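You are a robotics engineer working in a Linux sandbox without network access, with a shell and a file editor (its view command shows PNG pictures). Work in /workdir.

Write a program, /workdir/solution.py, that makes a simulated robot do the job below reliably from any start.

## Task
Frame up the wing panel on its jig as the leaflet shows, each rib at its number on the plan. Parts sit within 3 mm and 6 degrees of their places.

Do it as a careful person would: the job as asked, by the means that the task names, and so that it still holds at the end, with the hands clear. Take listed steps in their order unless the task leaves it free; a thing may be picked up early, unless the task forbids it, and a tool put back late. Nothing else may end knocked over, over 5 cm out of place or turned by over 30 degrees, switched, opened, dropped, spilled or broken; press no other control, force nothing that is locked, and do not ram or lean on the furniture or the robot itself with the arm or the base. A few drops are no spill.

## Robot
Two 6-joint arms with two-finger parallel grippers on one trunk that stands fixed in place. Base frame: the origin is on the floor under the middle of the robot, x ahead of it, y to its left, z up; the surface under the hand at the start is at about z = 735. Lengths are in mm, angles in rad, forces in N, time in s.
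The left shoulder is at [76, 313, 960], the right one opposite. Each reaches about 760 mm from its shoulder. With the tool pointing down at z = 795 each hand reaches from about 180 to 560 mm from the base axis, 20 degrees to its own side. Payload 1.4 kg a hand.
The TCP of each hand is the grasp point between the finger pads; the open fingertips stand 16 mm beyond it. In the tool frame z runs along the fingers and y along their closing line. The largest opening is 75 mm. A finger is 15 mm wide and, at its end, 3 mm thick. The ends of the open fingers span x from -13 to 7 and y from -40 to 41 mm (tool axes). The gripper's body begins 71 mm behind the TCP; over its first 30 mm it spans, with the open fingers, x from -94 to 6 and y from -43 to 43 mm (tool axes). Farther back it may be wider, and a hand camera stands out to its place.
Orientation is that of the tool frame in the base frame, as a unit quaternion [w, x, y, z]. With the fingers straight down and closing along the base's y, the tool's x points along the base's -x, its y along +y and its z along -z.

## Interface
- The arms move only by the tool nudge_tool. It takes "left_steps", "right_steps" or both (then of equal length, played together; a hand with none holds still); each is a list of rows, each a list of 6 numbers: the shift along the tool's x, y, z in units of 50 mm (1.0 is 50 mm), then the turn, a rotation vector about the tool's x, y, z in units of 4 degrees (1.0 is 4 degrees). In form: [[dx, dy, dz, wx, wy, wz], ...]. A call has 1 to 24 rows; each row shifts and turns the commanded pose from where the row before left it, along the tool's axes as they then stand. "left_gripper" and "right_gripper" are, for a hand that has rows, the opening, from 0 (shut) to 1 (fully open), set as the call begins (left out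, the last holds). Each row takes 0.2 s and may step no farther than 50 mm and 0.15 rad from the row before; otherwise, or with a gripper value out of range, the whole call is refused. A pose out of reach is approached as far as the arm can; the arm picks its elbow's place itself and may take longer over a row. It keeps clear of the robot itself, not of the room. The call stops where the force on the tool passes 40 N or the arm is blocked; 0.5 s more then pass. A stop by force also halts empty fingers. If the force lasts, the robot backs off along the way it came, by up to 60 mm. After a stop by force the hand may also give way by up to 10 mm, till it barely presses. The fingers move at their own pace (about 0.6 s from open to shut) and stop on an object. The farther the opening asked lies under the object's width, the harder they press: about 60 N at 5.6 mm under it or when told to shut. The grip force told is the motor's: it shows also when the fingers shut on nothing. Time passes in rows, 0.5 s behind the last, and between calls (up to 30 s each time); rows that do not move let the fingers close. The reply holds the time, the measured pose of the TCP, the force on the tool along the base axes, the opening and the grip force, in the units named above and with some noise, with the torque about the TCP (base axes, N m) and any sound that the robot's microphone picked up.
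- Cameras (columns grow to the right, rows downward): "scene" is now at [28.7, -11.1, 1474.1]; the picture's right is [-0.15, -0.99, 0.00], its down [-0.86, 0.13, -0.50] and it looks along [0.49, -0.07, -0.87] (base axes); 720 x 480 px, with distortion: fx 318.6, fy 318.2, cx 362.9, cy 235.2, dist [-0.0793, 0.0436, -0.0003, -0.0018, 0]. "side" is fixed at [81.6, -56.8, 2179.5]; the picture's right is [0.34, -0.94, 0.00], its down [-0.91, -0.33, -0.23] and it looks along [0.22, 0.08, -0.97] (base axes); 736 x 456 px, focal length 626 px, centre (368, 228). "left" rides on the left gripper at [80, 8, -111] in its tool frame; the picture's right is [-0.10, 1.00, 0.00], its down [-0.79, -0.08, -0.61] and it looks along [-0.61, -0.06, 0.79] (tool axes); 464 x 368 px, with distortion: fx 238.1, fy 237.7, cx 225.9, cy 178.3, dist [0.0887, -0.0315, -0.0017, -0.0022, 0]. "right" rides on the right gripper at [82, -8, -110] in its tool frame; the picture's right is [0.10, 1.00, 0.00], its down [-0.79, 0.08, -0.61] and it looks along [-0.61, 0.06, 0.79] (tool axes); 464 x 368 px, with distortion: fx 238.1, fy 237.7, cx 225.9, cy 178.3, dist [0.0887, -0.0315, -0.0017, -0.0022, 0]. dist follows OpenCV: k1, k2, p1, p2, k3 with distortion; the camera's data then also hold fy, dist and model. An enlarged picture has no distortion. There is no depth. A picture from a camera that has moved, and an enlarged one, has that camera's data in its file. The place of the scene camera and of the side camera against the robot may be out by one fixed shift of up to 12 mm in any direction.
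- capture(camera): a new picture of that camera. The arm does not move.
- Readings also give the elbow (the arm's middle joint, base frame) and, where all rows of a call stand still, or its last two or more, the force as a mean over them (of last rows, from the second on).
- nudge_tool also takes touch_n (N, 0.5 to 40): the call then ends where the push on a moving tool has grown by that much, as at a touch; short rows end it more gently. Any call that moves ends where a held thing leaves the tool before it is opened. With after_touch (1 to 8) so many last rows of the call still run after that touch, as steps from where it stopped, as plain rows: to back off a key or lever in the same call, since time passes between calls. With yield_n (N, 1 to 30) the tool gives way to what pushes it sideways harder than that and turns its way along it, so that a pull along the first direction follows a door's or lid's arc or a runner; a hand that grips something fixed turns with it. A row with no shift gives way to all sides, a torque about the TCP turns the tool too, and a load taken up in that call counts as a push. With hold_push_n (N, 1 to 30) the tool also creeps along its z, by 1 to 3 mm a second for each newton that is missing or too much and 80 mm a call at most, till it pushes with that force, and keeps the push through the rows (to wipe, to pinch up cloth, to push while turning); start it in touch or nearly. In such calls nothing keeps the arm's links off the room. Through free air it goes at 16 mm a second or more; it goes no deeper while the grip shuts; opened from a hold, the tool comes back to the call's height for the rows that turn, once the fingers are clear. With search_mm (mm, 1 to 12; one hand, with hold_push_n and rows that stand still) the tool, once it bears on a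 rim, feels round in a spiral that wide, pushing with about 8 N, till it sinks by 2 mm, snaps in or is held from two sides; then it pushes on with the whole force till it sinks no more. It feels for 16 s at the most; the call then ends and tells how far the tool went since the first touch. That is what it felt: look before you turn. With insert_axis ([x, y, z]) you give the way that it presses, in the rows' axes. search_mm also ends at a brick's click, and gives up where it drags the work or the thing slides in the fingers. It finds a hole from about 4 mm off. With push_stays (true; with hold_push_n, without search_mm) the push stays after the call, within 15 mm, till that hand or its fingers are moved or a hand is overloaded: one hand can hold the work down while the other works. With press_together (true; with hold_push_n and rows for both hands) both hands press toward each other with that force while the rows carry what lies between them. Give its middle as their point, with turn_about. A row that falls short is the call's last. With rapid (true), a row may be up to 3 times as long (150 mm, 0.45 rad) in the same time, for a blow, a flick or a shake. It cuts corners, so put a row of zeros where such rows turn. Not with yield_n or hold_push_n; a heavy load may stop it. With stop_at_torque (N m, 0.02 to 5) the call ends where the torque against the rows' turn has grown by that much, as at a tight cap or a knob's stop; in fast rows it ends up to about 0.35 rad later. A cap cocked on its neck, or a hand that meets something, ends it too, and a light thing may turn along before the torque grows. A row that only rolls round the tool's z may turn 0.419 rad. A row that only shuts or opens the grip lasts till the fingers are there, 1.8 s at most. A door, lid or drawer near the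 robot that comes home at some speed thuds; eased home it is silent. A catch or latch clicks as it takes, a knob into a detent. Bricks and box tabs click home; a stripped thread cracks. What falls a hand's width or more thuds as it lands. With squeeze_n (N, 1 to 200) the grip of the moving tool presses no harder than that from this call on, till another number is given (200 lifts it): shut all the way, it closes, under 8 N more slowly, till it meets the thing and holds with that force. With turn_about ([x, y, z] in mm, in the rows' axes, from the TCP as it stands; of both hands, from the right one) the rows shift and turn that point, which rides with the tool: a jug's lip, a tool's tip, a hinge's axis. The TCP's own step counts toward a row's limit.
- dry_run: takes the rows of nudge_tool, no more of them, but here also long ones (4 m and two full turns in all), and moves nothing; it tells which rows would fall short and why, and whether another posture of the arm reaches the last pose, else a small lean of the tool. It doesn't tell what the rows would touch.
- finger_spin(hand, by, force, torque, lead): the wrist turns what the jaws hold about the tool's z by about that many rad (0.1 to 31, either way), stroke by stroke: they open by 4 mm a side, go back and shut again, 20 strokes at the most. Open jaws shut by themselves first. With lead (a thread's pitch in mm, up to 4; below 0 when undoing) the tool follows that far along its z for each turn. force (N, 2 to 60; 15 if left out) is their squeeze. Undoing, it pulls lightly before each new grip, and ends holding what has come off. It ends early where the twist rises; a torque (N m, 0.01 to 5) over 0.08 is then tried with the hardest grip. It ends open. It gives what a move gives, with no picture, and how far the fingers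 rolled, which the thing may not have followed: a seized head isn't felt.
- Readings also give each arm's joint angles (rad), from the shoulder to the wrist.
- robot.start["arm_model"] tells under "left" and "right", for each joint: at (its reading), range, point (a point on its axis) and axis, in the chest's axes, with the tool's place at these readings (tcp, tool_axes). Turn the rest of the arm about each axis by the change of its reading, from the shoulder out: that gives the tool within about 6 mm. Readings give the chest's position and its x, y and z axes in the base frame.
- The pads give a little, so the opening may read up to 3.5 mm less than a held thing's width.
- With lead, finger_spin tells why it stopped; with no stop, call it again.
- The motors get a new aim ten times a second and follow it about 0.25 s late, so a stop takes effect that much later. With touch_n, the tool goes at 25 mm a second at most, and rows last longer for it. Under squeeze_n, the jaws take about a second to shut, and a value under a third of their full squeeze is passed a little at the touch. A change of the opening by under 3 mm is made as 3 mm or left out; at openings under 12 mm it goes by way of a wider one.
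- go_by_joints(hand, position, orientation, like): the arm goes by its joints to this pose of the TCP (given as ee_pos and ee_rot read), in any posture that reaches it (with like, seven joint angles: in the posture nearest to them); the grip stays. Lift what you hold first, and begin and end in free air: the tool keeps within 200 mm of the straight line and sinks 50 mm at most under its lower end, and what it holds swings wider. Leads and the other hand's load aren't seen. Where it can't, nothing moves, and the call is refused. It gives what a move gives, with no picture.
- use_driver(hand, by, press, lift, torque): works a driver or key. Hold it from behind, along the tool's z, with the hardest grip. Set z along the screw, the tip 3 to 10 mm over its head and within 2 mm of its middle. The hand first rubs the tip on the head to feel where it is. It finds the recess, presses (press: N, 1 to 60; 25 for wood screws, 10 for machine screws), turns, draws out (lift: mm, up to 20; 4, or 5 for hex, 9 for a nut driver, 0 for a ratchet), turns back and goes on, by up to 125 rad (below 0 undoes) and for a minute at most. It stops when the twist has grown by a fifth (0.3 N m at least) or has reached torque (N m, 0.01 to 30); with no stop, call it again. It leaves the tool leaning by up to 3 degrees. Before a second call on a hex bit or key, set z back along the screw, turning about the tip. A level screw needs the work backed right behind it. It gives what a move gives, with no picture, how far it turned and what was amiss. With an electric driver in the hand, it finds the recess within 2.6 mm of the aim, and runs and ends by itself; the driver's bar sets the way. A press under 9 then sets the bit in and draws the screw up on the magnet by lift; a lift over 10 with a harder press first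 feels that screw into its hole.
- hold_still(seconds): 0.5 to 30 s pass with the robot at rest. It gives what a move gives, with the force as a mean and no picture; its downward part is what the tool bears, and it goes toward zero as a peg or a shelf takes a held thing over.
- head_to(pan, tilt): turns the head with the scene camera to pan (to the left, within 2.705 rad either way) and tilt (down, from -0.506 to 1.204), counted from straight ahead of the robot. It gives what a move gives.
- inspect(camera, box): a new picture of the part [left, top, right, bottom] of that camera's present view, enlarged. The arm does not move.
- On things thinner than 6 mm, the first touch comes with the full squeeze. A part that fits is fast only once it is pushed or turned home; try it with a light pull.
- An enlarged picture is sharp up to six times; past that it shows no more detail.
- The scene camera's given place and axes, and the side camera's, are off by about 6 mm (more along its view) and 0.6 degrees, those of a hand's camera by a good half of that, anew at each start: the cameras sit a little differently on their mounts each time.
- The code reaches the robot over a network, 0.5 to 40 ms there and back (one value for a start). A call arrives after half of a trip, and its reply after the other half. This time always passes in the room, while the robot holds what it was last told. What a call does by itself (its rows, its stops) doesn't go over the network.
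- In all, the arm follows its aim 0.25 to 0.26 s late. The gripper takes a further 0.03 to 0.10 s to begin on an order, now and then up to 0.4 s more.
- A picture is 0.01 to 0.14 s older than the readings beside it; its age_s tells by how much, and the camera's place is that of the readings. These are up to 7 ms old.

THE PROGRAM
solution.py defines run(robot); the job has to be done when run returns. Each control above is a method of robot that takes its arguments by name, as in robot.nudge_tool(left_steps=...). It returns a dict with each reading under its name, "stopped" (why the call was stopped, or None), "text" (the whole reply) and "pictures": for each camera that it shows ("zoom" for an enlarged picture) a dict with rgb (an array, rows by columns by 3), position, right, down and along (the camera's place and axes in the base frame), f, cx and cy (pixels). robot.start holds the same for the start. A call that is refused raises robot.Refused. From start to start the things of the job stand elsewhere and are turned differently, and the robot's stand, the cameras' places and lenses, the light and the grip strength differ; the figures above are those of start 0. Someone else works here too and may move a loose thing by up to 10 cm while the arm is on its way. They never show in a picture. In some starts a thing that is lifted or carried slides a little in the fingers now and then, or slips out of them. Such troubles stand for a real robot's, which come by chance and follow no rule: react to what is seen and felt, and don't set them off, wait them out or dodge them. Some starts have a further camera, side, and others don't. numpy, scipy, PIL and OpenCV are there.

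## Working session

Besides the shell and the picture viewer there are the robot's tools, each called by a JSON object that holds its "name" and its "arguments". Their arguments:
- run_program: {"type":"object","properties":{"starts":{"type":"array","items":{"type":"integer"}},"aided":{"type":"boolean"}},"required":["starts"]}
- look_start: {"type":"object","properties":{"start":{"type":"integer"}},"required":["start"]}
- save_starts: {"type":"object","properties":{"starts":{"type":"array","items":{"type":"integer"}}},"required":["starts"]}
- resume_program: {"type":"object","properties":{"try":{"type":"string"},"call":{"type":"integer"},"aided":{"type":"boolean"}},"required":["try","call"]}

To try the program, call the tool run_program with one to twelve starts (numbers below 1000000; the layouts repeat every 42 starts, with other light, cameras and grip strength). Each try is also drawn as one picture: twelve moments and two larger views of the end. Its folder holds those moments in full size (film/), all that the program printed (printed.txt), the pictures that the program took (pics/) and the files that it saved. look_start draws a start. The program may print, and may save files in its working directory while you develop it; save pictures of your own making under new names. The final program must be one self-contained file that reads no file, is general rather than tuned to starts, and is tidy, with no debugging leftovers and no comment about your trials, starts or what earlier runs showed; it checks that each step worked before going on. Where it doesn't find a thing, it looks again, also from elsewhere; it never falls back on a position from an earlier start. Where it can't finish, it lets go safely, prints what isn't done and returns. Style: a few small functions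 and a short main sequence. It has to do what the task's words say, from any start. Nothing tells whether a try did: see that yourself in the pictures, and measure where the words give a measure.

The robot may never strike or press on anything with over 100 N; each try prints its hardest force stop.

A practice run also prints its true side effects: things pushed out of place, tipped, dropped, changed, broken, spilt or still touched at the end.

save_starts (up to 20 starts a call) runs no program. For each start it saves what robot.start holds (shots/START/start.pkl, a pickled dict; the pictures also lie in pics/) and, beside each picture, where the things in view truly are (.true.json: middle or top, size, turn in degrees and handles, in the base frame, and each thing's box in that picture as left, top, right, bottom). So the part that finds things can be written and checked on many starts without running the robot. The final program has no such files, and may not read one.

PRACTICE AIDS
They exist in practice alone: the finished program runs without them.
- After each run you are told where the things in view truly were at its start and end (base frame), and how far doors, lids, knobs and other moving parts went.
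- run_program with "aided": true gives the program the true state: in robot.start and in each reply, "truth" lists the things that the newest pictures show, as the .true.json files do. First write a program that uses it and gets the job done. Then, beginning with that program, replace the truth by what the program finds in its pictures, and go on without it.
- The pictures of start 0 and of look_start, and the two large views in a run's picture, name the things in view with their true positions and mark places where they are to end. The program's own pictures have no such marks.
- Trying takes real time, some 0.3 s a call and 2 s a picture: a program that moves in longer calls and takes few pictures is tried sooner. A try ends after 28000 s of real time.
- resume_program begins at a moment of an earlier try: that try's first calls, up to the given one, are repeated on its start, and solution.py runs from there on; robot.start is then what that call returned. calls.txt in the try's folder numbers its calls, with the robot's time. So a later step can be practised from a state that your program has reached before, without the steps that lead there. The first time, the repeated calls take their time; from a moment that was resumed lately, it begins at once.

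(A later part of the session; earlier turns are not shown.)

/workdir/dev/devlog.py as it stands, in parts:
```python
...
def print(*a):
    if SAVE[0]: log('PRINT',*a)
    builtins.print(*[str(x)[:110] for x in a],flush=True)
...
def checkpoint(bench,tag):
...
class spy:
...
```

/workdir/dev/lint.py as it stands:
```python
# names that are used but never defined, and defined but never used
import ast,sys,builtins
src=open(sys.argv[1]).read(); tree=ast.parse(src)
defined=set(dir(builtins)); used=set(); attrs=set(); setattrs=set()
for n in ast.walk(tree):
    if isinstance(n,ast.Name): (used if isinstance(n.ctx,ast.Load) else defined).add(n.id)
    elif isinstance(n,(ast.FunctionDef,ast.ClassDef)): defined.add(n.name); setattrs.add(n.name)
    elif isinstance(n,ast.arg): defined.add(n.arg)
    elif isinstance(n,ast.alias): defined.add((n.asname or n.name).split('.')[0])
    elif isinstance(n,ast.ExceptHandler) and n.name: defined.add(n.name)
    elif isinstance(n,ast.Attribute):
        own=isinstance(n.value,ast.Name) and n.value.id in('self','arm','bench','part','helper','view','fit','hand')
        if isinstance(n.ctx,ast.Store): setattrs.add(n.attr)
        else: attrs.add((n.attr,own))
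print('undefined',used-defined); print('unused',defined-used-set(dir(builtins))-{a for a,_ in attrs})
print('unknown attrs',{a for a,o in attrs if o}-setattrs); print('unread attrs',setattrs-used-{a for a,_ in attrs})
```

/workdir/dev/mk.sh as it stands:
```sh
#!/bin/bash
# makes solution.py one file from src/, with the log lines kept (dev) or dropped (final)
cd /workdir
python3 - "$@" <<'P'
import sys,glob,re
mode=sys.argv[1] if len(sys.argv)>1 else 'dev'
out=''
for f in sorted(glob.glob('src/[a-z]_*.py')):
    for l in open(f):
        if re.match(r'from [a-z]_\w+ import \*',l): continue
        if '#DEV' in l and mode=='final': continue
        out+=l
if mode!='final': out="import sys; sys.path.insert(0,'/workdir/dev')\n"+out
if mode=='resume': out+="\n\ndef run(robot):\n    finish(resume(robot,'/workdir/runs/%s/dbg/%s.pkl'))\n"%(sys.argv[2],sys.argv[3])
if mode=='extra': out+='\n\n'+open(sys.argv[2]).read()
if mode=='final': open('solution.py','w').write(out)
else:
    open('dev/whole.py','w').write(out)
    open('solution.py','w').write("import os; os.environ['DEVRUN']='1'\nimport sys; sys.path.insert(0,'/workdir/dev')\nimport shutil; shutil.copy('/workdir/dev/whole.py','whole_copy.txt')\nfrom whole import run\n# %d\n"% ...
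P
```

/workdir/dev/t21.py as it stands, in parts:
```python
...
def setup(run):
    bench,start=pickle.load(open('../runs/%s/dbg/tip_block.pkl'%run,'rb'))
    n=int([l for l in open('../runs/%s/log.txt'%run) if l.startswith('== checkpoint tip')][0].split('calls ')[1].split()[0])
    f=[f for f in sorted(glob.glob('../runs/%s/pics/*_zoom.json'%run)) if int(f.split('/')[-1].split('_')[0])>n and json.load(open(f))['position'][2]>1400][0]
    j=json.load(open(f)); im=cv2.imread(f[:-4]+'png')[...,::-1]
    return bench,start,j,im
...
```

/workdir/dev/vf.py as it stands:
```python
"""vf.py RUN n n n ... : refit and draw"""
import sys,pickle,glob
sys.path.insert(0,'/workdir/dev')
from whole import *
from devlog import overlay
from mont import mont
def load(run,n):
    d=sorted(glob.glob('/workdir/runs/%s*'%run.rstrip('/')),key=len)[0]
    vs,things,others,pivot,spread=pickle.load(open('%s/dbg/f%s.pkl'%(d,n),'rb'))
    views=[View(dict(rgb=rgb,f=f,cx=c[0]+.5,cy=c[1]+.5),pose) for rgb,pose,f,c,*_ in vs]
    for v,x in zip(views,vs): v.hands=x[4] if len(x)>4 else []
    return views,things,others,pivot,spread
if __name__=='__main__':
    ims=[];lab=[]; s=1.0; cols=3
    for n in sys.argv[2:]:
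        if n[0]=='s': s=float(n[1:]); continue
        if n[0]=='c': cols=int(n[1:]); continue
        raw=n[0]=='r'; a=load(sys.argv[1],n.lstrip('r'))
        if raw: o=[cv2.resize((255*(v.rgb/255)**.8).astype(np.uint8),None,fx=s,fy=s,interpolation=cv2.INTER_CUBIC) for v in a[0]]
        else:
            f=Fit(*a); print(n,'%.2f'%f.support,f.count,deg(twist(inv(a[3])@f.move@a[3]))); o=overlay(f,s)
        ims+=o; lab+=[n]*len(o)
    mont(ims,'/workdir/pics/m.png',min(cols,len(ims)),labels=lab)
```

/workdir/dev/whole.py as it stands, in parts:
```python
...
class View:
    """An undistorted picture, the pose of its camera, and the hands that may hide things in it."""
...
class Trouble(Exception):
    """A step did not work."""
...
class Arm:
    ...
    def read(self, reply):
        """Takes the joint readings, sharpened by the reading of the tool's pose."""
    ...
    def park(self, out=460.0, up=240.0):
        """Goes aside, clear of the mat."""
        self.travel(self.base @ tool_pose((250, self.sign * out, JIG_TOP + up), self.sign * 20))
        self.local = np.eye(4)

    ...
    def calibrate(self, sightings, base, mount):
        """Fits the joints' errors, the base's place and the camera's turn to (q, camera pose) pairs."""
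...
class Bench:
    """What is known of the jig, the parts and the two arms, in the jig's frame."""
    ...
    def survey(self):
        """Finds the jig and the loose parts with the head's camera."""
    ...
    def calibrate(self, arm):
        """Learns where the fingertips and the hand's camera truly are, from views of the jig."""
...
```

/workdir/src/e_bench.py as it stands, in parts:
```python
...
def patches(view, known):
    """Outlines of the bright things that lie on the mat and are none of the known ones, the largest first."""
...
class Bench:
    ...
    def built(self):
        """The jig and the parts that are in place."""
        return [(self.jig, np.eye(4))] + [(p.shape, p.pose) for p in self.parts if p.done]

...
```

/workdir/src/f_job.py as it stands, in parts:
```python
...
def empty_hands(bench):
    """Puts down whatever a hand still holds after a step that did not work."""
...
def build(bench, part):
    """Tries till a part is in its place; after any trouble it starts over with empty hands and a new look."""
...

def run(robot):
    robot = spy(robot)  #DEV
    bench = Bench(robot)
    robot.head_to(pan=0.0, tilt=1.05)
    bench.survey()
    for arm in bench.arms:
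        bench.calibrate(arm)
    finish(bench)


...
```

```bash
cd /workdir; python3 - <<'E'
def sub(f,a,b):
    s=open(f).read(); assert s.count(a)==1,(f,a,s.count(a)); open(f,'w').write(s.replace(a,b))
f='src/f_job.py'
s=open(f).read()
s=s[:s.index('def run(robot):')]+'''def prepare(bench):
    """Finds the things on the bench, if need be with the head turned otherwise, and calibrates the arms."""
    for pan in (0.0, 0.1, -0.1, 0.5, -0.5):
        try:
            bench.robot.head_to(pan=pan, tilt=1.05)
            bench.survey()
            for arm in bench.arms:
                bench.calibrate(arm)
            return
        except Trouble as trouble:
            print(trouble)
    raise Trouble("the bench is not as the leaflet shows")


def withdraw(bench):
    """Leaves both hands empty and clear of the work."""
    with suppress(Trouble, bench.robot.Refused):
        empty_hands(bench)
    for arm in bench.arms:
        with suppress(Trouble, bench.robot.Refused):
            arm.park()


def run(robot):
    robot = spy(robot)  #DEV
    bench = Bench(robot)
    finish(bench, True)  #DEV
def finish(bench, fresh=False):  #DEV
    robot = bench.robot  #DEV
    try:
        if not fresh: raise StopIteration  #DEV
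        prepare(bench)
        raise StopIteration  #DEV
    except StopIteration:  #DEV
      try:  #DEV
        for part in bench.parts:
            if part.done: continue  #DEV
            checkpoint(bench, part.name)  #DEV
            build(bench, part)
      except (Trouble, robot.Refused) as trouble: print(trouble)  #DEV
    except (Trouble, robot.Refused) as trouble:
        print(trouble)
    withdraw(bench)
    print("Not done:", ", ".join(part.name for part in bench.parts if not part.done) or "nothing")
'''
open(f,'w').write(s)
E
dev/mk.sh final; tail -16 solution.py; python3 dev/lint.py solution.py; dev/mk.sh;  python3 dev/lint.py dev/whole.py; cat dev/t13.py | head -30
```

```text
        empty_hands(bench)
    for arm in bench.arms:
        with suppress(Trouble, bench.robot.Refused):
            arm.park()


def run(robot):
    bench = Bench(robot)
    try:
        prepare(bench)
        for part in bench.parts:
            build(bench, part)
    except (Trouble, robot.Refused) as trouble:
        print(trouble)
    withdraw(bench)
    print("Not done:", ", ".join(part.name for part in bench.parts if not part.done) or "nothing")
undefined set()
unused {'__init__', '_', 'run'}
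unknown attrs set()
unread attrs {'doubt', '__init__', 'run'}
undefined set()
unused {'resume', '_', '__init__', 'run'}
unknown attrs set()
unread attrs {'resid', '__init__', 'run'}
# plans and viewpoints for all layouts
from vf import *
import devlog, whole, time
old,start=pickle.load(open('../runs/024_start0/dbg/leading_edge.pkl','rb'))
class R: pass
r=R(); r.start=start
bench=Bench(r)
for a,b in zip(bench.arms,old.arms): a.mount=b.mount
whole.note=lambda *a,**k:None
store=[p.pose for p in old.parts]; K=kit(); store[12]=store[12]@frame(turn=np.pi*Z)
for jx,jy in [(393,-120),(393,-70),(393,-20),(393,80),(443,-120),(443,-70),(443,-20),(443,30),(443,80),(493,-70),(493,-20),(493,30),(493,80),(493,-120)]:
    for a in bench.arms: a.base=frame((-jx,-jy,-763)); a.errors*=0; a.local=np.eye(4)
    out=[]; t=time.time(); bench.stands=lambda p:(frame((-135-25*(p.width>30),y,-16),yaw*DEG*Z)@frame(-p.middle*(1,1,0)) for y in ((-jy,50-jy,-50-jy,-250-jy,250-jy,-300-jy) if p.width<30 else (-285,-335,290)) for yaw in (90,-90))
    bench.parts=K=kit()
    for p,s in zip(K,store): p.pose=s
    for p,s in zip(K,store):
        p.pose=s; txt=''
        try:
            for k in range(3):
                arm,grip,goal=plan(bench,p,0)
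                tp=twist(inv(grip)@DOWN); fd=inv(grip)[:3,2]
                txt+='%s%d/%d'%(arm.side[0],np.degrees(np.arcsin(abs(fd[0]))).round(),np.degrees(np.arctan2(abs(fd[1]),-fd[2])).round())
                if p.long: txt+='@%d%s'%(tp[0],'i' if -arm.sign*(goal@inv(grip))[1,0]>.5 else '')
                if goal is p.place: break
                p.pose=goal; txt+='>'
        except Trouble as e: txt+='!'+str(e)[-14:]
        out.append(txt); p.pose=p.place; p.done=True
    print(jx,jy,' '.join(out),'%.0fs'%(time.time()-t),flush=True)
```

```bash
cd /workdir/dev; sed -i 's/-135-25\*(p.width>30)/-135-5*(p.width>30)/' t13.py; python3 t13.py; python3 - <<'E'
import json,glob,collections
D=collections.defaultdict(list)
for s in range(44):
    t=json.load(open(glob.glob('/workdir/shots/%d/pics/*scene.true.json'%s)[0]))
    t=t if isinstance(t,list) else t.get('things',t)
    for o in t:
        if o['name']=='wing jig': D[tuple(o.get('centre',o.get('middle'))[:2])].append(s)
for k in sorted(D): print(k,D[k])
E
```

```text
(393.0, -120.0) [6, 16]
(393.0, -70.0) [14, 24, 32, 38, 40]
(393.0, 80.0) [5, 13, 23, 31, 37]
(443.0, -120.0) [2, 7, 17]
(443.0, -70.0) [9, 19, 27]
(443.0, -20.0) [0, 3, 15, 25, 33, 39, 41, 42]
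(443.0, 30.0) [1, 4, 10, 20, 28, 34, 43]
(493.0, -70.0) [8, 18, 26]
(493.0, -20.0) [12, 22, 30, 36]
(493.0, 30.0) [11, 21, 29, 35]Traceback (most recent call last):
  File "/workdir/dev/t13.py", line 28, in <module>
    print(jx,jy,' '.join(out),'%.0fs'%(time.time()-t),flush=True)
    ~~~~~^^^^^^^^^^^^^^^^^^^^^^^^^^^^^^^^^^^^^^^^^^^^^^^^^^^^^^^^
TypeError: print() got an unexpected keyword argument 'flush'
```

```bash
cd /workdir/dev; sed -i 's/,flush=True)/)/' t13.py; python3 t13.py
```

```text
393 -120 r33/0@52 r5/0@0 r5/0@-14 r5/0 l5/0 r5/0 l5/0 r5/0 l5/0>r5/0 r5/0 l5/0>r5/0 l5/0>r5/0 r5/0@-21 r5/0 5s
393 -70 r33/0@97 r15/0@2 r5/0@-14 r15/0 l5/0 r5/0 l5/0 r5/0 l15/0 r5/0 l5/0>r5/0 l5/0>r5/0 r5/0@-21 r5/0 5s
393 -20 r33/6@52 r25/0@5 l5/0@-13 r5/0>l5/0 l5/0 r5/0 l5/0 r5/0 l5/0 r5/0 l5/0>r5/0 l5/0>r5/0 l5/0@-20 r5/0 6s
393 80 l25/6@-5 l15/0@-2 l5/0@-13 r5/0>l5/0 l5/0 r5/0>l5/0 l5/0 r5/0 l5/10 r5/0 l5/0 l5/0 l5/0@-20 r5/0 5s
443 -120 r33/12@52 r25/6@5 r5/0@-14 r15/0 l5/0 r5/0 l15/0 r5/0 l5/0>r5/0 r5/0 l5/0>r5/0 l5/5>r5/0 r5/0@-21 r23/9>r5/0 10s
443 -70 r25/18@5 r25/6@50 r5/0@-14 r5/0>l5/0 l5/0 r5/0 l5/0 r5/0 l25/0 r5/0 l5/0>r5/0 l5/5>r5/0 r5/0@-21 r23/9>r5/0 9s
443 -20 r25/18@50 r25/6@95 l5/0@-13 r5/0>l5/0 l5/0 r15/0 l5/0 r5/0 l15/0 r5/0 l5/0>r5/0 l25/0>r5/0 l5/0@-20 r5/2>r5/0 10s
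443 30 l33/12@-97 l15/6@-92 l5/0@-13 r5/0>l5/0 l5/0 r5/0>l5/0 l5/0 r5/0 l5/0 r5/0 l25/0 l25/0>r5/0 l5/0@-20 r14/5>r5/ 9s
443 80 l33/12@-52 l15/6@-47 l5/0@-13 r5/0>l5/0 l5/0 r5/0>l5/0 l5/0 r25/0 l5/0 r5/0 l15/0 l33/0>r5/0 l5/0@-20 r33/0 10s
493 -70 r25/24@95 r33/12@97 r5/0@-14 r5/0>l5/0 l5/0 r25/0 l15/0 r5/0 l5/0>r5/0 r5/0 l5/0>r5/0 l5/15>r5/0 r5/0@-21 r35/ 14s
493 -20 r25/30@50 r25/18@95 r5/0@30 r5/0>l5/0 l5/0 r5/0>l5/0 l5/0 r15/0 l25/0 r5/0 l5/0>r5/0 l5/15>r5/0 l5/0@-20 r35/2 16s
493 30 l33/24@-97 l33/18@-97 l5/0@-13 r5/0>l5/0 l5/0 r5/0>l5/0 l5/5 r25/0 l15/0 r5/0 l5/0>r5/0 l5/15>r5/0 l5/0@-20 r2 16s
493 80 l33/24@-52 l33/12@-97 l5/0@-13 r5/0>l5/0 l5/0 r5/0>l5/0 l5/5 r5/0>l5/0 l5/0 r15/0 l5/0>r5/0 l15/15>r5/0 l5/0@- 16s
493 -120 r25/24@50 r25/12@95 r5/0@-14 r5/0>l5/0 l15/0 r25/0 l5/0>r5/0 r5/0 l5/0>r5/0 r5/0 l5/0>r5/0 l5/15>r5/0 r5/0@-21 13s
```

```bash
cd /workdir/dev; cat > t24.py <<'E'
from t21 import *
bench,start,j,im=setup('030_start3')
view=View(dict(rgb=im,f=j.get('f') or j['fx'],cx=j['cx'],cy=j['cy']),bench.eye@bench.head)
print([len(o) for o in patches(view,[])],[len(o) for o in patches(view,bench.built())])
E
python3 t24.py
```

```text
[936, 154] [154]
```

{"name": "run_program", "arguments": {"starts": [20,21,22,23,24,25,26,27,28,29,30,31], "aided": true}}

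```text
start 20: the program ran to its end; ended at 1247 s after 554 calls; force stops 0; side effects: none; picture: runs/031_start20/film.png
truly, at the start (base frame, mm): wing jig middle [443.0, 30.0, 761.0], turned -90.0 degrees; leading edge strip middle [630.0, 36.0, 767.0], turned -93.0 degrees; trailing edge strip middle [584.0, 36.0, 762.0], turned -84.0 degrees; slotted spar web middle [309.0, 40.0, 756.0], turned -90.0 degrees; numbered rib middle [411.0, -315.0, 759.0], turned -180.0 degrees; numbered rib middle [411.0, 382.0, 759.0], turned 180.0 degrees; numbered rib middle [523.0, -312.0, 758.0], turned 180.0 degrees; numbered rib middle [523.0, 384.0, 758.0], turned 180.0 degrees; numbered rib middle [355.0, -310.0, 758.0], turned -180.0 degrees; numbered rib middle [355.0, 387.0, 757.0], turned -180.0 degrees; numbered rib middle [467.0, -307.0, 757.0], turned 180.0 degrees; numbered rib middle [467.0, 389.0, 756.0], turned 180.0 degrees; numbered rib middle [579.0, 390.0, 756.0], turned 180.0 degrees; top spar middle [277.0, 30.0, 762.0], turned -90.0 degrees; wing tip block middle [586.0, -284.0, 753.0], turned -4.0 degrees; green project board middle [455.0, 30.0, 747.0], turned -90.0 degrees
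truly, at the end (base frame, mm): wing jig middle [443.0, 30.0, 761.0], turned -90.0 degrees; leading edge strip middle [363.0, 35.0, 771.0], turned -90.0 degrees; trailing edge strip middle [504.0, 36.0, 766.0], turned -90.0 degrees; slotted spar web middle [409.0, 40.0, 772.0], turned -90.0 degrees; numbered rib middle [435.0, 220.0, 775.0], turned -90.0 degrees; numbered rib middle [434.0, 175.0, 775.0], turned -90.0 degrees; numbered rib middle [433.0, 130.0, 774.0], turned -90.0 degrees; numbered rib middle [432.0, 85.0, 774.0], turned -90.0 degrees; numbered rib middle [430.0, 40.0, 774.0], turned -90.0 degrees; numbered rib middle [429.0, -5.0, 773.0], turned -90.0 degrees; numbered rib middle [428.0, -50.0, 773.0], turned -90.0 degrees; numbered rib middle [426.0, -95.0, 772.0], turned -90.0 degrees; numbered rib middle [425.0, -140.0, 772.0], turned -90.0 degrees; top spar middle [409.0, 40.0, 781.0], turned -90.0 degrees; wing tip block middle [425.0, -167.0, 769.0], turned -90.0 degrees; racing drone middle [408.0, 831.0, 963.0], turned -2.0 degrees
Not done: nothing

start 21: the program ran to its end; ended at 474 s after 259 calls; force stops 0; side effects: none; picture: runs/031_start21/film.png
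truly, at the start (base frame, mm): wing jig middle [493.0, 30.0, 761.0], turned -90.0 degrees; leading edge strip middle [680.0, 36.0, 767.0], turned -93.0 degrees; trailing edge strip middle [634.0, 36.0, 762.0], turned -84.0 degrees; slotted spar web middle [359.0, 40.0, 756.0], turned -90.0 degrees; numbered rib middle [461.0, -315.0, 759.0], turned -180.0 degrees; numbered rib middle [461.0, 382.0, 759.0], turned 180.0 degrees; numbered rib middle [573.0, -312.0, 758.0], turned 180.0 degrees; numbered rib middle [573.0, 384.0, 758.0], turned 180.0 degrees; numbered rib middle [405.0, -310.0, 758.0], turned -180.0 degrees; numbered rib middle [405.0, 387.0, 757.0], turned -180.0 degrees; numbered rib middle [517.0, -307.0, 757.0], turned 180.0 degrees; numbered rib middle [517.0, 389.0, 756.0], turned 180.0 degrees; numbered rib middle [629.0, 390.0, 756.0], turned 180.0 degrees; top spar middle [327.0, 30.0, 762.0], turned -90.0 degrees; wing tip block middle [636.0, -284.0, 753.0], turned -4.0 degrees; green project board middle [505.0, 30.0, 747.0], turned -90.0 degrees
truly, at the end (base frame, mm): wing jig middle [493.0, 30.0, 761.0], turned -90.0 degrees; leading edge strip middle [413.0, 35.0, 771.0], turned -90.0 degrees; trailing edge strip middle [627.0, 39.0, 766.0], turned -81.0 degrees; slotted spar web middle [359.0, 40.0, 756.0], turned -90.0 degrees; numbered rib middle [461.0, -315.0, 759.0], turned -180.0 degrees; numbered rib middle [461.0, 382.0, 759.0], turned -180.0 degrees; numbered rib middle [573.0, -312.0, 758.0], turned -180.0 degrees; numbered rib middle [573.0, 384.0, 758.0], turned -180.0 degrees; numbered rib middle [405.0, -310.0, 758.0], turned -180.0 degrees; numbered rib middle [405.0, 387.0, 757.0], turned -180.0 degrees; numbered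 rib middle [517.0, -307.0, 757.0], turned -180.0 degrees; numbered rib middle [517.0, 389.0, 756.0], turned -180.0 degrees; numbered rib middle [629.0, 390.0, 756.0], turned -180.0 degrees; top spar middle [327.0, 30.0, 762.0], turned -90.0 degrees; wing tip block middle [636.0, -284.0, 753.0], turned -4.0 degrees; racing drone middle [458.0, 831.0, 963.0], turned -2.0 degrees
trailing edge: the trailing edge is not between the fingers
trailing edge: the trailing edge is not between the fingers
trailing edge: the trailing edge is not between the fingers
trailing edge: the trailing edge is not between the fingers
trailing edge: the trailing edge is not between the fingers
trailing edge: the trailing edge is out of reach
trailing edge: the trailing edge is out of reach
the trailing edge is not in its place
Not done: trailing edge, spar web, rib W1, rib W2, rib W3, rib W4, rib W5, rib W6, rib W7, rib W8, rib W9, top spar, tip

start 22: the program ran to its end; ended at 1460 s after 652 calls; force stops 0; side effects: none; picture: runs/031_start22/film.png
truly, at the start (base frame, mm): wing jig middle [493.0, -20.0, 761.0], turned -90.0 degrees; leading edge strip middle [680.0, -14.0, 767.0], turned -93.0 degrees; trailing edge strip middle [634.0, -14.0, 762.0], turned -84.0 degrees; slotted spar web middle [359.0, -10.0, 756.0], turned -90.0 degrees; numbered rib middle [461.0, -365.0, 759.0], turned -180.0 degrees; numbered rib middle [461.0, 332.0, 759.0], turned 180.0 degrees; numbered rib middle [573.0, -362.0, 758.0], turned 180.0 degrees; numbered rib middle [573.0, 334.0, 758.0], turned 180.0 degrees; numbered rib middle [405.0, -360.0, 758.0], turned -180.0 degrees; numbered rib middle [405.0, 337.0, 757.0], turned -180.0 degrees; numbered rib middle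 [517.0, -357.0, 757.0], turned 180.0 degrees; numbered rib middle [517.0, 339.0, 756.0], turned 180.0 degrees; numbered rib middle [629.0, 340.0, 756.0], turned 180.0 degrees; top spar middle [327.0, -20.0, 762.0], turned -90.0 degrees; wing tip block middle [636.0, -334.0, 753.0], turned -4.0 degrees; green project board middle [505.0, -20.0, 747.0], turned -90.0 degrees
truly, at the end (base frame, mm): wing jig middle [493.0, -20.0, 761.0], turned -90.0 degrees; leading edge strip middle [412.0, -15.0, 771.0], turned -90.0 degrees; trailing edge strip middle [554.0, -15.0, 766.0], turned -90.0 degrees; slotted spar web middle [458.0, -10.0, 772.0], turned -90.0 degrees; numbered rib middle [486.0, 170.0, 775.0], turned -90.0 degrees; numbered rib middle [484.0, 125.0, 775.0], turned -90.0 degrees; numbered rib middle [483.0, 80.0, 774.0], turned -90.0 degrees; numbered rib middle [481.0, 35.0, 774.0], turned -90.0 degrees; numbered rib middle [480.0, -10.0, 774.0], turned -90.0 degrees; numbered rib middle [478.0, -55.0, 773.0], turned -90.0 degrees; numbered rib middle [477.0, -100.0, 773.0], turned -90.0 degrees; numbered rib middle [476.0, -145.0, 772.0], turned -90.0 degrees; numbered rib middle [474.0, -190.0, 772.0], turned -90.0 degrees; top spar middle [458.0, -9.0, 781.0], turned -90.0 degrees; wing tip block middle [475.0, -216.0, 769.0], turned -90.0 degrees; carbon arm middle [249.0, 684.0, 952.0], turned 3.0 degrees
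trailing edge: the trailing edge has not gone in
Not done: nothing

start 23: the program ran to its end; ended at 1228 s after 558 calls; force stops 0; side effects: none; picture: runs/031_start23/film.png
truly, at the start (base frame, mm): wing jig middle [393.0, 80.0, 761.0], turned -90.0 degrees; leading edge strip middle [580.0, 86.0, 767.0], turned -93.0 degrees; trailing edge strip middle [534.0, 86.0, 762.0], turned -84.0 degrees; slotted spar web middle [259.0, 90.0, 756.0], turned -90.0 degrees; numbered rib middle [361.0, -265.0, 759.0], turned -180.0 degrees; numbered rib middle [361.0, 432.0, 759.0], turned 180.0 degrees; numbered rib middle [473.0, -262.0, 758.0], turned 180.0 degrees; numbered rib middle [473.0, 434.0, 758.0], turned 180.0 degrees; numbered rib middle [305.0, -260.0, 758.0], turned -180.0 degrees; numbered rib middle [305.0, 437.0, 757.0], turned -180.0 degrees; numbered rib middle [417.0, -257.0, 757.0], turned 180.0 degrees; numbered rib middle [417.0, 439.0, 756.0], turned 180.0 degrees; numbered rib middle [529.0, 440.0, 756.0], turned 180.0 degrees; top spar middle [227.0, 80.0, 762.0], turned -90.0 degrees; wing tip block middle [536.0, -234.0, 753.0], turned -4.0 degrees; green project board middle [405.0, 80.0, 747.0], turned -90.0 degrees
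truly, at the end (base frame, mm): wing jig middle [393.0, 80.0, 761.0], turned -90.0 degrees; leading edge strip middle [312.0, 86.0, 771.0], turned -90.0 degrees; trailing edge strip middle [454.0, 85.0, 766.0], turned -90.0 degrees; slotted spar web middle [358.0, 90.0, 772.0], turned -90.0 degrees; numbered rib middle [385.0, 270.0, 775.0], turned -90.0 degrees; numbered rib middle [384.0, 225.0, 775.0], turned -90.0 degrees; numbered rib middle [383.0, 180.0, 774.0], turned -90.0 degrees; numbered rib middle [381.0, 135.0, 774.0], turned -90.0 degrees; numbered rib middle [380.0, 90.0, 774.0], turned -90.0 degrees; numbered rib middle [379.0, 45.0, 773.0], turned -90.0 degrees; numbered rib middle [378.0, 0.0, 773.0], turned -90.0 degrees; numbered rib middle [377.0, -45.0, 772.0], turned -90.0 degrees; numbered rib middle [376.0, -90.0, 772.0], turned -90.0 degrees; top spar middle [359.0, 91.0, 781.0], turned -90.0 degrees; wing tip block middle [374.0, -116.0, 769.0], turned -90.0 degrees
Not done: nothing

start 24: the program ran to its end; ended at 1082 s after 507 calls; force stops 1, the hardest at 40 N; side effects: none; picture: runs/031_start24/film.png
truly, at the start (base frame, mm): wing jig middle [393.0, -70.0, 761.0], turned -90.0 degrees; leading edge strip middle [580.0, -64.0, 767.0], turned -93.0 degrees; trailing edge strip middle [534.0, -64.0, 762.0], turned -84.0 degrees; slotted spar web middle [259.0, -60.0, 756.0], turned -90.0 degrees; numbered rib middle [361.0, -415.0, 759.0], turned -180.0 degrees; numbered rib middle [361.0, 282.0, 759.0], turned 180.0 degrees; numbered rib middle [473.0, -412.0, 758.0], turned 180.0 degrees; numbered rib middle [473.0, 284.0, 758.0], turned 180.0 degrees; numbered rib middle [305.0, -410.0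, 758.0], turned -180.0 degrees; numbered rib middle [305.0, 287.0, 757.0], turned -180.0 degrees; numbered rib middle [417.0, -407.0, 757.0], turned 180.0 degrees; numbered rib middle [417.0, 289.0, 756.0], turned 180.0 degrees; numbered rib middle [529.0, 290.0, 756.0], turned 180.0 degrees; top spar middle [227.0, -70.0, 762.0], turned -90.0 degrees; wing tip block middle [536.0, -384.0, 753.0], turned -4.0 degrees; green project board middle [405.0, -70.0, 747.0], turned -90.0 degrees
truly, at the end (base frame, mm): wing jig middle [407.0, -73.0, 761.0], turned -92.0 degrees; leading edge strip middle [326.0, -65.0, 771.0], turned -92.0 degrees; trailing edge strip middle [468.0, -69.0, 766.0], turned -92.0 degrees; slotted spar web middle [373.0, -62.0, 772.0], turned -92.0 degrees; numbered rib middle [405.0, 117.0, 775.0], turned -92.0 degrees; numbered rib middle [402.0, 72.0, 775.0], turned -92.0 degrees; numbered rib middle [400.0, 27.0, 774.0], turned -92.0 degrees; numbered rib middle [397.0, -18.0, 774.0], turned -92.0 degrees; numbered rib middle [395.0, -63.0, 774.0], turned -92.0 degrees; numbered rib middle [392.0, -108.0, 773.0], turned -92.0 degrees; numbered rib middle [389.0, -152.0, 773.0], turned -92.0 degrees; numbered rib middle [387.0, -197.0, 772.0], turned -92.0 degrees; numbered rib middle [384.0, -242.0, 772.0], turned -92.0 degrees; top spar middle [373.0, -59.0, 781.0], turned -92.0 degrees; wing tip block middle [383.0, -269.0, 769.0], turned -92.0 degrees; carbon arm middle [149.0, 634.0, 952.0], turned 3.0 degrees
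rib W9: the left arm stopped in row 1 (left hand): the force on the tool passed its limit at 40 N (the reading
Not done: nothing

start 25: the program ran to its end; ended at 1326 s after 587 calls; force stops 0; side effects: none; picture: runs/031_start25/film.png
truly, at the start (base frame, mm): wing jig middle [443.0, -20.0, 761.0], turned -90.0 degrees; leading edge strip middle [630.0, -14.0, 767.0], turned -93.0 degrees; trailing edge strip middle [584.0, -14.0, 762.0], turned -84.0 degrees; slotted spar web middle [309.0, -10.0, 756.0], turned -90.0 degrees; numbered rib middle [411.0, -365.0, 759.0], turned -180.0 degrees; numbered rib middle [411.0, 332.0, 759.0], turned 180.0 degrees; numbered rib middle [523.0, -362.0, 758.0], turned 180.0 degrees; numbered rib middle [523.0, 334.0, 758.0], turned 180.0 degrees; numbered rib middle [355.0, -360.0, 758.0], turned -180.0 degrees; numbered rib middle [355.0, 337.0, 757.0], turned -180.0 degrees; numbered rib middle [467.0, -357.0, 757.0], turned 180.0 degrees; numbered rib middle [467.0, 339.0, 756.0], turned 180.0 degrees; numbered rib middle [579.0, 340.0, 756.0], turned 180.0 degrees; top spar middle [277.0, -20.0, 762.0], turned -90.0 degrees; wing tip block middle [586.0, -334.0, 753.0], turned -4.0 degrees; green project board middle [455.0, -20.0, 747.0], turned -90.0 degrees
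truly, at the end (base frame, mm): wing jig middle [443.0, -20.0, 761.0], turned -90.0 degrees; leading edge strip middle [362.0, -14.0, 771.0], turned -90.0 degrees; trailing edge strip middle [504.0, -14.0, 766.0], turned -90.0 degrees; slotted spar web middle [408.0, -10.0, 772.0], turned -90.0 degrees; numbered rib middle [434.0, 170.0, 775.0], turned -90.0 degrees; numbered rib middle [433.0, 125.0, 775.0], turned -90.0 degrees; numbered rib middle [432.0, 80.0, 774.0], turned -90.0 degrees; numbered rib middle [431.0, 35.0, 774.0], turned -90.0 degrees; numbered rib middle [429.0, -10.0, 774.0], turned -90.0 degrees; numbered rib middle [428.0, -55.0, 773.0], turned -90.0 degrees; numbered rib middle [427.0, -100.0, 773.0], turned -90.0 degrees; numbered rib middle [426.0, -145.0, 772.0], turned -90.0 degrees; numbered rib middle [425.0, -190.0, 772.0], turned -90.0 degrees; top spar middle [408.0, -9.0, 781.0], turned -90.0 degrees; wing tip block middle [425.0, -217.0, 769.0], turned -90.0 degrees; racing drone middle [408.0, 781.0, 963.0], turned -2.0 degrees
Not done: nothing

start 26: the program ran to its end; ended at 192 s after 108 calls; force stops 8, the hardest at 40 N; side effects: wp jig is still touched; picture: runs/031_start26/film.png
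truly, at the start (base frame, mm): wing jig middle [493.0, -70.0, 761.0], turned -90.0 degrees; leading edge strip middle [680.0, -64.0, 767.0], turned -93.0 degrees; trailing edge strip middle [634.0, -64.0, 762.0], turned -84.0 degrees; slotted spar web middle [359.0, -60.0, 756.0], turned -90.0 degrees; numbered rib middle [461.0, -415.0, 759.0], turned -180.0 degrees; numbered rib middle [461.0, 282.0, 759.0], turned 180.0 degrees; numbered rib middle [573.0, -412.0, 758.0], turned 180.0 degrees; numbered rib middle [573.0, 284.0, 758.0], turned 180.0 degrees; numbered rib middle [405.0, -410.0, 758.0], turned -180.0 degrees; numbered rib middle [405.0, 287.0, 757.0], turned -180.0 degrees; numbered rib middle [517.0, -407.0, 757.0], turned 180.0 degrees; numbered rib middle [517.0, 289.0, 756.0], turned 180.0 degrees; numbered rib middle [629.0, 290.0, 756.0], turned 180.0 degrees; top spar middle [327.0, -70.0, 762.0], turned -90.0 degrees; wing tip block middle [636.0, -384.0, 753.0], turned -4.0 degrees; green project board middle [505.0, -70.0, 747.0], turned -90.0 degrees
truly, at the end (base frame, mm): wing jig middle [493.0, -70.0, 761.0], turned -90.0 degrees; leading edge strip middle [681.0, -64.0, 763.0], turned -94.0 degrees; trailing edge strip middle [629.0, -64.0, 762.0], turned -85.0 degrees; slotted spar web middle [359.0, -60.0, 756.0], turned -90.0 degrees; numbered rib middle [461.0, -415.0, 759.0], turned 180.0 degrees; numbered rib middle [461.0, 282.0, 759.0], turned -180.0 degrees; numbered rib middle [573.0, -412.0, 758.0], turned -180.0 degrees; numbered rib middle [573.0, 284.0, 758.0], turned -180.0 degrees; numbered rib middle [405.0, -410.0, 758.0], turned -180.0 degrees; numbered rib middle [405.0, 287.0, 757.0], turned -180.0 degrees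; numbered rib middle [517.0, -407.0, 757.0], turned -180.0 degrees; numbered rib middle [517.0, 289.0, 756.0], turned -180.0 degrees; numbered rib middle [629.0, 290.0, 756.0], turned -180.0 degrees; top spar middle [327.0, -70.0, 762.0], turned -90.0 degrees; wing tip block middle [636.0, -384.0, 753.0], turned -4.0 degrees; green project board middle [505.0, -70.0, 747.0], turned -90.0 degrees
leading edge: the right arm stopped in row 5 (right hand): the force on the tool passed its limit at 40 N (the
leading edge: the right arm stopped in row 4 (right hand): the force on the tool passed its limit at 40 N (the
leading edge: the right arm stopped in row 4 (right hand): the force on the tool passed its limit at 40 N (the
leading edge: the right arm stopped in row 4 (right hand): the force on the tool passed its limit at 40 N (the
leading edge: the right arm stopped in row 4 (right hand): the force on the tool passed its limit at 40 N (the
leading edge: the right arm stopped in row 4 (right hand): the force on the tool passed its limit at 40 N (the
leading edge: the right arm stopped in row 3 (right hand): the force on the tool passed its limit at 40 N (the
the leading edge is not in its place
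Not done: leading edge, trailing edge, spar web, rib W1, rib W2, rib W3, rib W4, rib W5, rib W6, rib W7, rib W8, rib W9,

start 27: the program ran to its end; ended at 1234 s after 554 calls; force stops 0; side effects: none; picture: runs/031_start27/film.png
truly, at the start (base frame, mm): wing jig middle [443.0, -70.0, 761.0], turned -90.0 degrees; leading edge strip middle [630.0, -64.0, 767.0], turned -93.0 degrees; trailing edge strip middle [584.0, -64.0, 762.0], turned -84.0 degrees; slotted spar web middle [309.0, -60.0, 756.0], turned -90.0 degrees; numbered rib middle [411.0, -415.0, 759.0], turned -180.0 degrees; numbered rib middle [411.0, 282.0, 759.0], turned 180.0 degrees; numbered rib middle [523.0, -412.0, 758.0], turned 180.0 degrees; numbered rib middle [523.0, 284.0, 758.0], turned 180.0 degrees; numbered rib middle [355.0, -410.0, 758.0], turned -180.0 degrees; numbered rib middle [355.0, 287.0, 757.0], turned -180.0 degrees; numbered rib middle [467.0, -407.0, 757.0], turned 180.0 degrees; numbered rib middle [467.0, 289.0, 756.0], turned 180.0 degrees; numbered rib middle [579.0, 290.0, 756.0], turned 180.0 degrees; top spar middle [277.0, -70.0, 762.0], turned -90.0 degrees; wing tip block middle [586.0, -384.0, 753.0], turned -4.0 degrees; carbon arm middle [199.0, 634.0, 952.0], turned 3.0 degrees
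truly, at the end (base frame, mm): wing jig middle [443.0, -70.0, 761.0], turned -90.0 degrees; leading edge strip middle [362.0, -64.0, 771.0], turned -90.0 degrees; trailing edge strip middle [504.0, -64.0, 766.0], turned -90.0 degrees; slotted spar web middle [408.0, -60.0, 772.0], turned -90.0 degrees; numbered rib middle [435.0, 120.0, 775.0], turned -90.0 degrees; numbered rib middle [434.0, 75.0, 775.0], turned -90.0 degrees; numbered rib middle [433.0, 30.0, 774.0], turned -90.0 degrees; numbered rib middle [432.0, -15.0, 774.0], turned -90.0 degrees; numbered rib middle [430.0, -60.0, 774.0], turned -90.0 degrees; numbered rib middle [429.0, -105.0, 773.0], turned -90.0 degrees; numbered rib middle [428.0, -150.0, 773.0], turned -90.0 degrees; numbered rib middle [426.0, -195.0, 772.0], turned -90.0 degrees; numbered rib middle [425.0, -240.0, 772.0], turned -90.0 degrees; top spar middle [409.0, -56.0, 781.0], turned -90.0 degrees; wing tip block middle [425.0, -266.0, 769.0], turned -90.0 degrees; carbon arm middle [199.0, 634.0, 952.0], turned 3.0 degrees
Not done: nothing

start 28: the program ran to its end; ended at 1244 s after 557 calls; force stops 0; side effects: none; picture: runs/031_start28/film.png
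truly, at the start (base frame, mm): wing jig middle [443.0, 30.0, 761.0], turned -90.0 degrees; leading edge strip middle [630.0, 36.0, 767.0], turned -93.0 degrees; trailing edge strip middle [584.0, 36.0, 762.0], turned -84.0 degrees; slotted spar web middle [309.0, 40.0, 756.0], turned -90.0 degrees; numbered rib middle [411.0, -315.0, 759.0], turned -180.0 degrees; numbered rib middle [411.0, 382.0, 759.0], turned 180.0 degrees; numbered rib middle [523.0, -312.0, 758.0], turned 180.0 degrees; numbered rib middle [523.0, 384.0, 758.0], turned 180.0 degrees; numbered rib middle [355.0, -310.0, 758.0], turned -180.0 degrees; numbered rib middle [355.0, 387.0, 757.0], turned -180.0 degrees; numbered rib middle [467.0, -307.0, 757.0], turned 180.0 degrees; numbered rib middle [467.0, 389.0, 756.0], turned 180.0 degrees; numbered rib middle [579.0, 390.0, 756.0], turned 180.0 degrees; top spar middle [277.0, 30.0, 762.0], turned -90.0 degrees; wing tip block middle [586.0, -284.0, 753.0], turned -4.0 degrees; green project board middle [455.0, 30.0, 747.0], turned -90.0 degrees
truly, at the end (base frame, mm): wing jig middle [443.0, 30.0, 761.0], turned -90.0 degrees; leading edge strip middle [362.0, 35.0, 771.0], turned -90.0 degrees; trailing edge strip middle [504.0, 36.0, 766.0], turned -90.0 degrees; slotted spar web middle [408.0, 40.0, 772.0], turned -90.0 degrees; numbered rib middle [435.0, 220.0, 775.0], turned -90.0 degrees; numbered rib middle [434.0, 175.0, 775.0], turned -90.0 degrees; numbered rib middle [433.0, 130.0, 774.0], turned -90.0 degrees; numbered rib middle [431.0, 85.0, 774.0], turned -90.0 degrees; numbered rib middle [430.0, 40.0, 774.0], turned -90.0 degrees; numbered rib middle [429.0, -5.0, 773.0], turned -90.0 degrees; numbered rib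 middle [428.0, -50.0, 773.0], turned -90.0 degrees; numbered rib middle [426.0, -95.0, 772.0], turned -91.0 degrees; numbered rib middle [425.0, -140.0, 772.0], turned -90.0 degrees; top spar middle [408.0, 40.0, 781.0], turned -90.0 degrees; wing tip block middle [425.0, -167.0, 769.0], turned -90.0 degrees; racing drone middle [408.0, 831.0, 963.0], turned -2.0 degrees
Not done: nothing

start 29: the program ran to its end; ended at 545 s after 296 calls; force stops 0; side effects: none; picture: runs/031_start29/film.png
truly, at the start (base frame, mm): wing jig middle [493.0, 30.0, 761.0], turned -90.0 degrees; leading edge strip middle [680.0, 36.0, 767.0], turned -93.0 degrees; trailing edge strip middle [634.0, 36.0, 762.0], turned -84.0 degrees; slotted spar web middle [359.0, 40.0, 756.0], turned -90.0 degrees; numbered rib middle [461.0, -315.0, 759.0], turned -180.0 degrees; numbered rib middle [461.0, 382.0, 759.0], turned 180.0 degrees; numbered rib middle [573.0, -312.0, 758.0], turned 180.0 degrees; numbered rib middle [573.0, 384.0, 758.0], turned 180.0 degrees; numbered rib middle [405.0, -310.0, 758.0], turned -180.0 degrees; numbered rib middle [405.0, 387.0, 757.0], turned -180.0 degrees; numbered rib middle [517.0, -307.0, 757.0], turned 180.0 degrees; numbered rib middle [517.0, 389.0, 756.0], turned 180.0 degrees; numbered rib middle [629.0, 390.0, 756.0], turned 180.0 degrees; top spar middle [327.0, 30.0, 762.0], turned -90.0 degrees; wing tip block middle [636.0, -284.0, 753.0], turned -4.0 degrees; racing drone middle [458.0, 831.0, 963.0], turned -2.0 degrees
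truly, at the end (base frame, mm): wing jig middle [493.0, 30.0, 761.0], turned -90.0 degrees; leading edge strip middle [413.0, 36.0, 771.0], turned -90.0 degrees; trailing edge strip middle [555.0, 34.0, 768.0], turned -101.0 degrees; slotted spar web middle [359.0, 40.0, 756.0], turned -90.0 degrees; numbered rib middle [461.0, -315.0, 759.0], turned -180.0 degrees; numbered rib middle [461.0, 382.0, 759.0], turned -180.0 degrees; numbered rib middle [573.0, -312.0, 758.0], turned -180.0 degrees; numbered rib middle [573.0, 384.0, 758.0], turned -180.0 degrees; numbered rib middle [405.0, -310.0, 758.0], turned -180.0 degrees; numbered rib middle [405.0, 387.0, 757.0], turned -180.0 degrees; numbered rib middle [517.0, -307.0, 757.0], turned -180.0 degrees; numbered rib middle [517.0, 389.0, 756.0], turned -180.0 degrees; numbered rib middle [629.0, 390.0, 756.0], turned -180.0 degrees; top spar middle [327.0, 30.0, 762.0], turned -90.0 degrees; wing tip block middle [636.0, -284.0, 753.0], turned -4.0 degrees; racing drone middle [458.0, 831.0, 963.0], turned -2.0 degrees
trailing edge: the trailing edge is not where it should be
trailing edge: the trailing edge is not between the fingers
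trailing edge: the trailing edge is not between the fingers
trailing edge: the trailing edge is not between the fingers
trailing edge: the trailing edge is not between the fingers
trailing edge: the trailing edge is not between the fingers
trailing edge: the trailing edge is not between the fingers
the trailing edge is not in its place
Not done: trailing edge, spar web, rib W1, rib W2, rib W3, rib W4, rib W5, rib W6, rib W7, rib W8, rib W9, top spar, tip

start 30: the program ran to its end; ended at 1502 s after 675 calls; force stops 0; side effects: none; picture: runs/031_start30/film.png
truly, at the start (base frame, mm): wing jig middle [493.0, -20.0, 761.0], turned -90.0 degrees; leading edge strip middle [680.0, -14.0, 767.0], turned -93.0 degrees; trailing edge strip middle [634.0, -14.0, 762.0], turned -84.0 degrees; slotted spar web middle [359.0, -10.0, 756.0], turned -90.0 degrees; numbered rib middle [461.0, -365.0, 759.0], turned -180.0 degrees; numbered rib middle [461.0, 332.0, 759.0], turned 180.0 degrees; numbered rib middle [573.0, -362.0, 758.0], turned 180.0 degrees; numbered rib middle [573.0, 334.0, 758.0], turned 180.0 degrees; numbered rib middle [405.0, -360.0, 758.0], turned -180.0 degrees; numbered rib middle [405.0, 337.0, 757.0], turned -180.0 degrees; numbered rib middle [517.0, -357.0, 757.0], turned 180.0 degrees; numbered rib middle [517.0, 339.0, 756.0], turned 180.0 degrees; numbered rib middle [629.0, 340.0, 756.0], turned 180.0 degrees; top spar middle [327.0, -20.0, 762.0], turned -90.0 degrees; wing tip block middle [636.0, -334.0, 753.0], turned -4.0 degrees; green project board middle [505.0, -20.0, 747.0], turned -90.0 degrees
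truly, at the end (base frame, mm): wing jig middle [493.0, -20.0, 761.0], turned -90.0 degrees; leading edge strip middle [412.0, -14.0, 771.0], turned -90.0 degrees; trailing edge strip middle [554.0, -14.0, 766.0], turned -90.0 degrees; slotted spar web middle [458.0, -10.0, 772.0], turned -90.0 degrees; numbered rib middle [486.0, 170.0, 775.0], turned -90.0 degrees; numbered rib middle [484.0, 125.0, 775.0], turned -90.0 degrees; numbered rib middle [483.0, 80.0, 774.0], turned -90.0 degrees; numbered rib middle [482.0, 35.0, 774.0], turned -90.0 degrees; numbered rib middle [480.0, -10.0, 774.0], turned -90.0 degrees; numbered rib middle [479.0, -55.0, 773.0], turned -90.0 degrees; numbered rib middle [478.0, -100.0, 773.0], turned -90.0 degrees; numbered rib middle [476.0, -144.0, 772.0], turned -90.0 degrees; numbered rib middle [475.0, -190.0, 772.0], turned -90.0 degrees; top spar middle [459.0, -8.0, 781.0], turned -90.0 degrees; wing tip block middle [475.0, -216.0, 769.0], turned -90.0 degrees; carbon arm middle [249.0, 684.0, 952.0], turned 3.0 degrees
trailing edge: the trailing edge is not where it should be
Not done: nothing

start 31: the program ran to its end; ended at 1206 s after 565 calls; force stops 1, the hardest at 42 N; side effects: none; picture: runs/031_start31/film.png
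truly, at the start (base frame, mm): wing jig middle [393.0, 80.0, 761.0], turned -90.0 degrees; leading edge strip middle [580.0, 86.0, 767.0], turned -93.0 degrees; trailing edge strip middle [534.0, 86.0, 762.0], turned -84.0 degrees; slotted spar web middle [259.0, 90.0, 756.0], turned -90.0 degrees; numbered rib middle [361.0, -265.0, 759.0], turned -180.0 degrees; numbered rib middle [361.0, 432.0, 759.0], turned 180.0 degrees; numbered rib middle [473.0, -262.0, 758.0], turned 180.0 degrees; numbered rib middle [473.0, 434.0, 758.0], turned 180.0 degrees; numbered rib middle [305.0, -260.0, 758.0], turned -180.0 degrees; numbered rib middle [305.0, 437.0, 757.0], turned -180.0 degrees; numbered rib middle [417.0, -257.0, 757.0], turned 180.0 degrees; numbered rib middle [417.0, 439.0, 756.0], turned 180.0 degrees; numbered rib middle [529.0, 440.0, 756.0], turned 180.0 degrees; top spar middle [227.0, 80.0, 762.0], turned -90.0 degrees; wing tip block middle [536.0, -234.0, 753.0], turned -4.0 degrees
truly, at the end (base frame, mm): wing jig middle [393.0, 80.0, 761.0], turned -90.0 degrees; leading edge strip middle [313.0, 85.0, 771.0], turned -90.0 degrees; trailing edge strip middle [454.0, 86.0, 766.0], turned -90.0 degrees; slotted spar web middle [359.0, 90.0, 772.0], turned -90.0 degrees; numbered rib middle [386.0, 270.0, 775.0], turned -90.0 degrees; numbered rib middle [384.0, 225.0, 775.0], turned -90.0 degrees; numbered rib middle [383.0, 180.0, 774.0], turned -90.0 degrees; numbered rib middle [382.0, 135.0, 774.0], turned -90.0 degrees; numbered rib middle [381.0, 90.0, 774.0], turned -90.0 degrees; numbered rib middle [379.0, 45.0, 773.0], turned -90.0 degrees; numbered rib middle [378.0, 0.0, 773.0], turned -90.0 degrees; numbered rib middle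 [377.0, -45.0, 772.0], turned -91.0 degrees; numbered rib middle [376.0, -90.0, 772.0], turned -90.0 degrees; top spar middle [359.0, 90.0, 781.0], turned -90.0 degrees; wing tip block middle [375.0, -117.0, 769.0], turned -89.0 degrees
tip block: the right hand does not see what it should
tip block: the right arm stopped in row 6 (right hand): the force on the tool passed its limit at 42 N (the re
Not done: nothing
```

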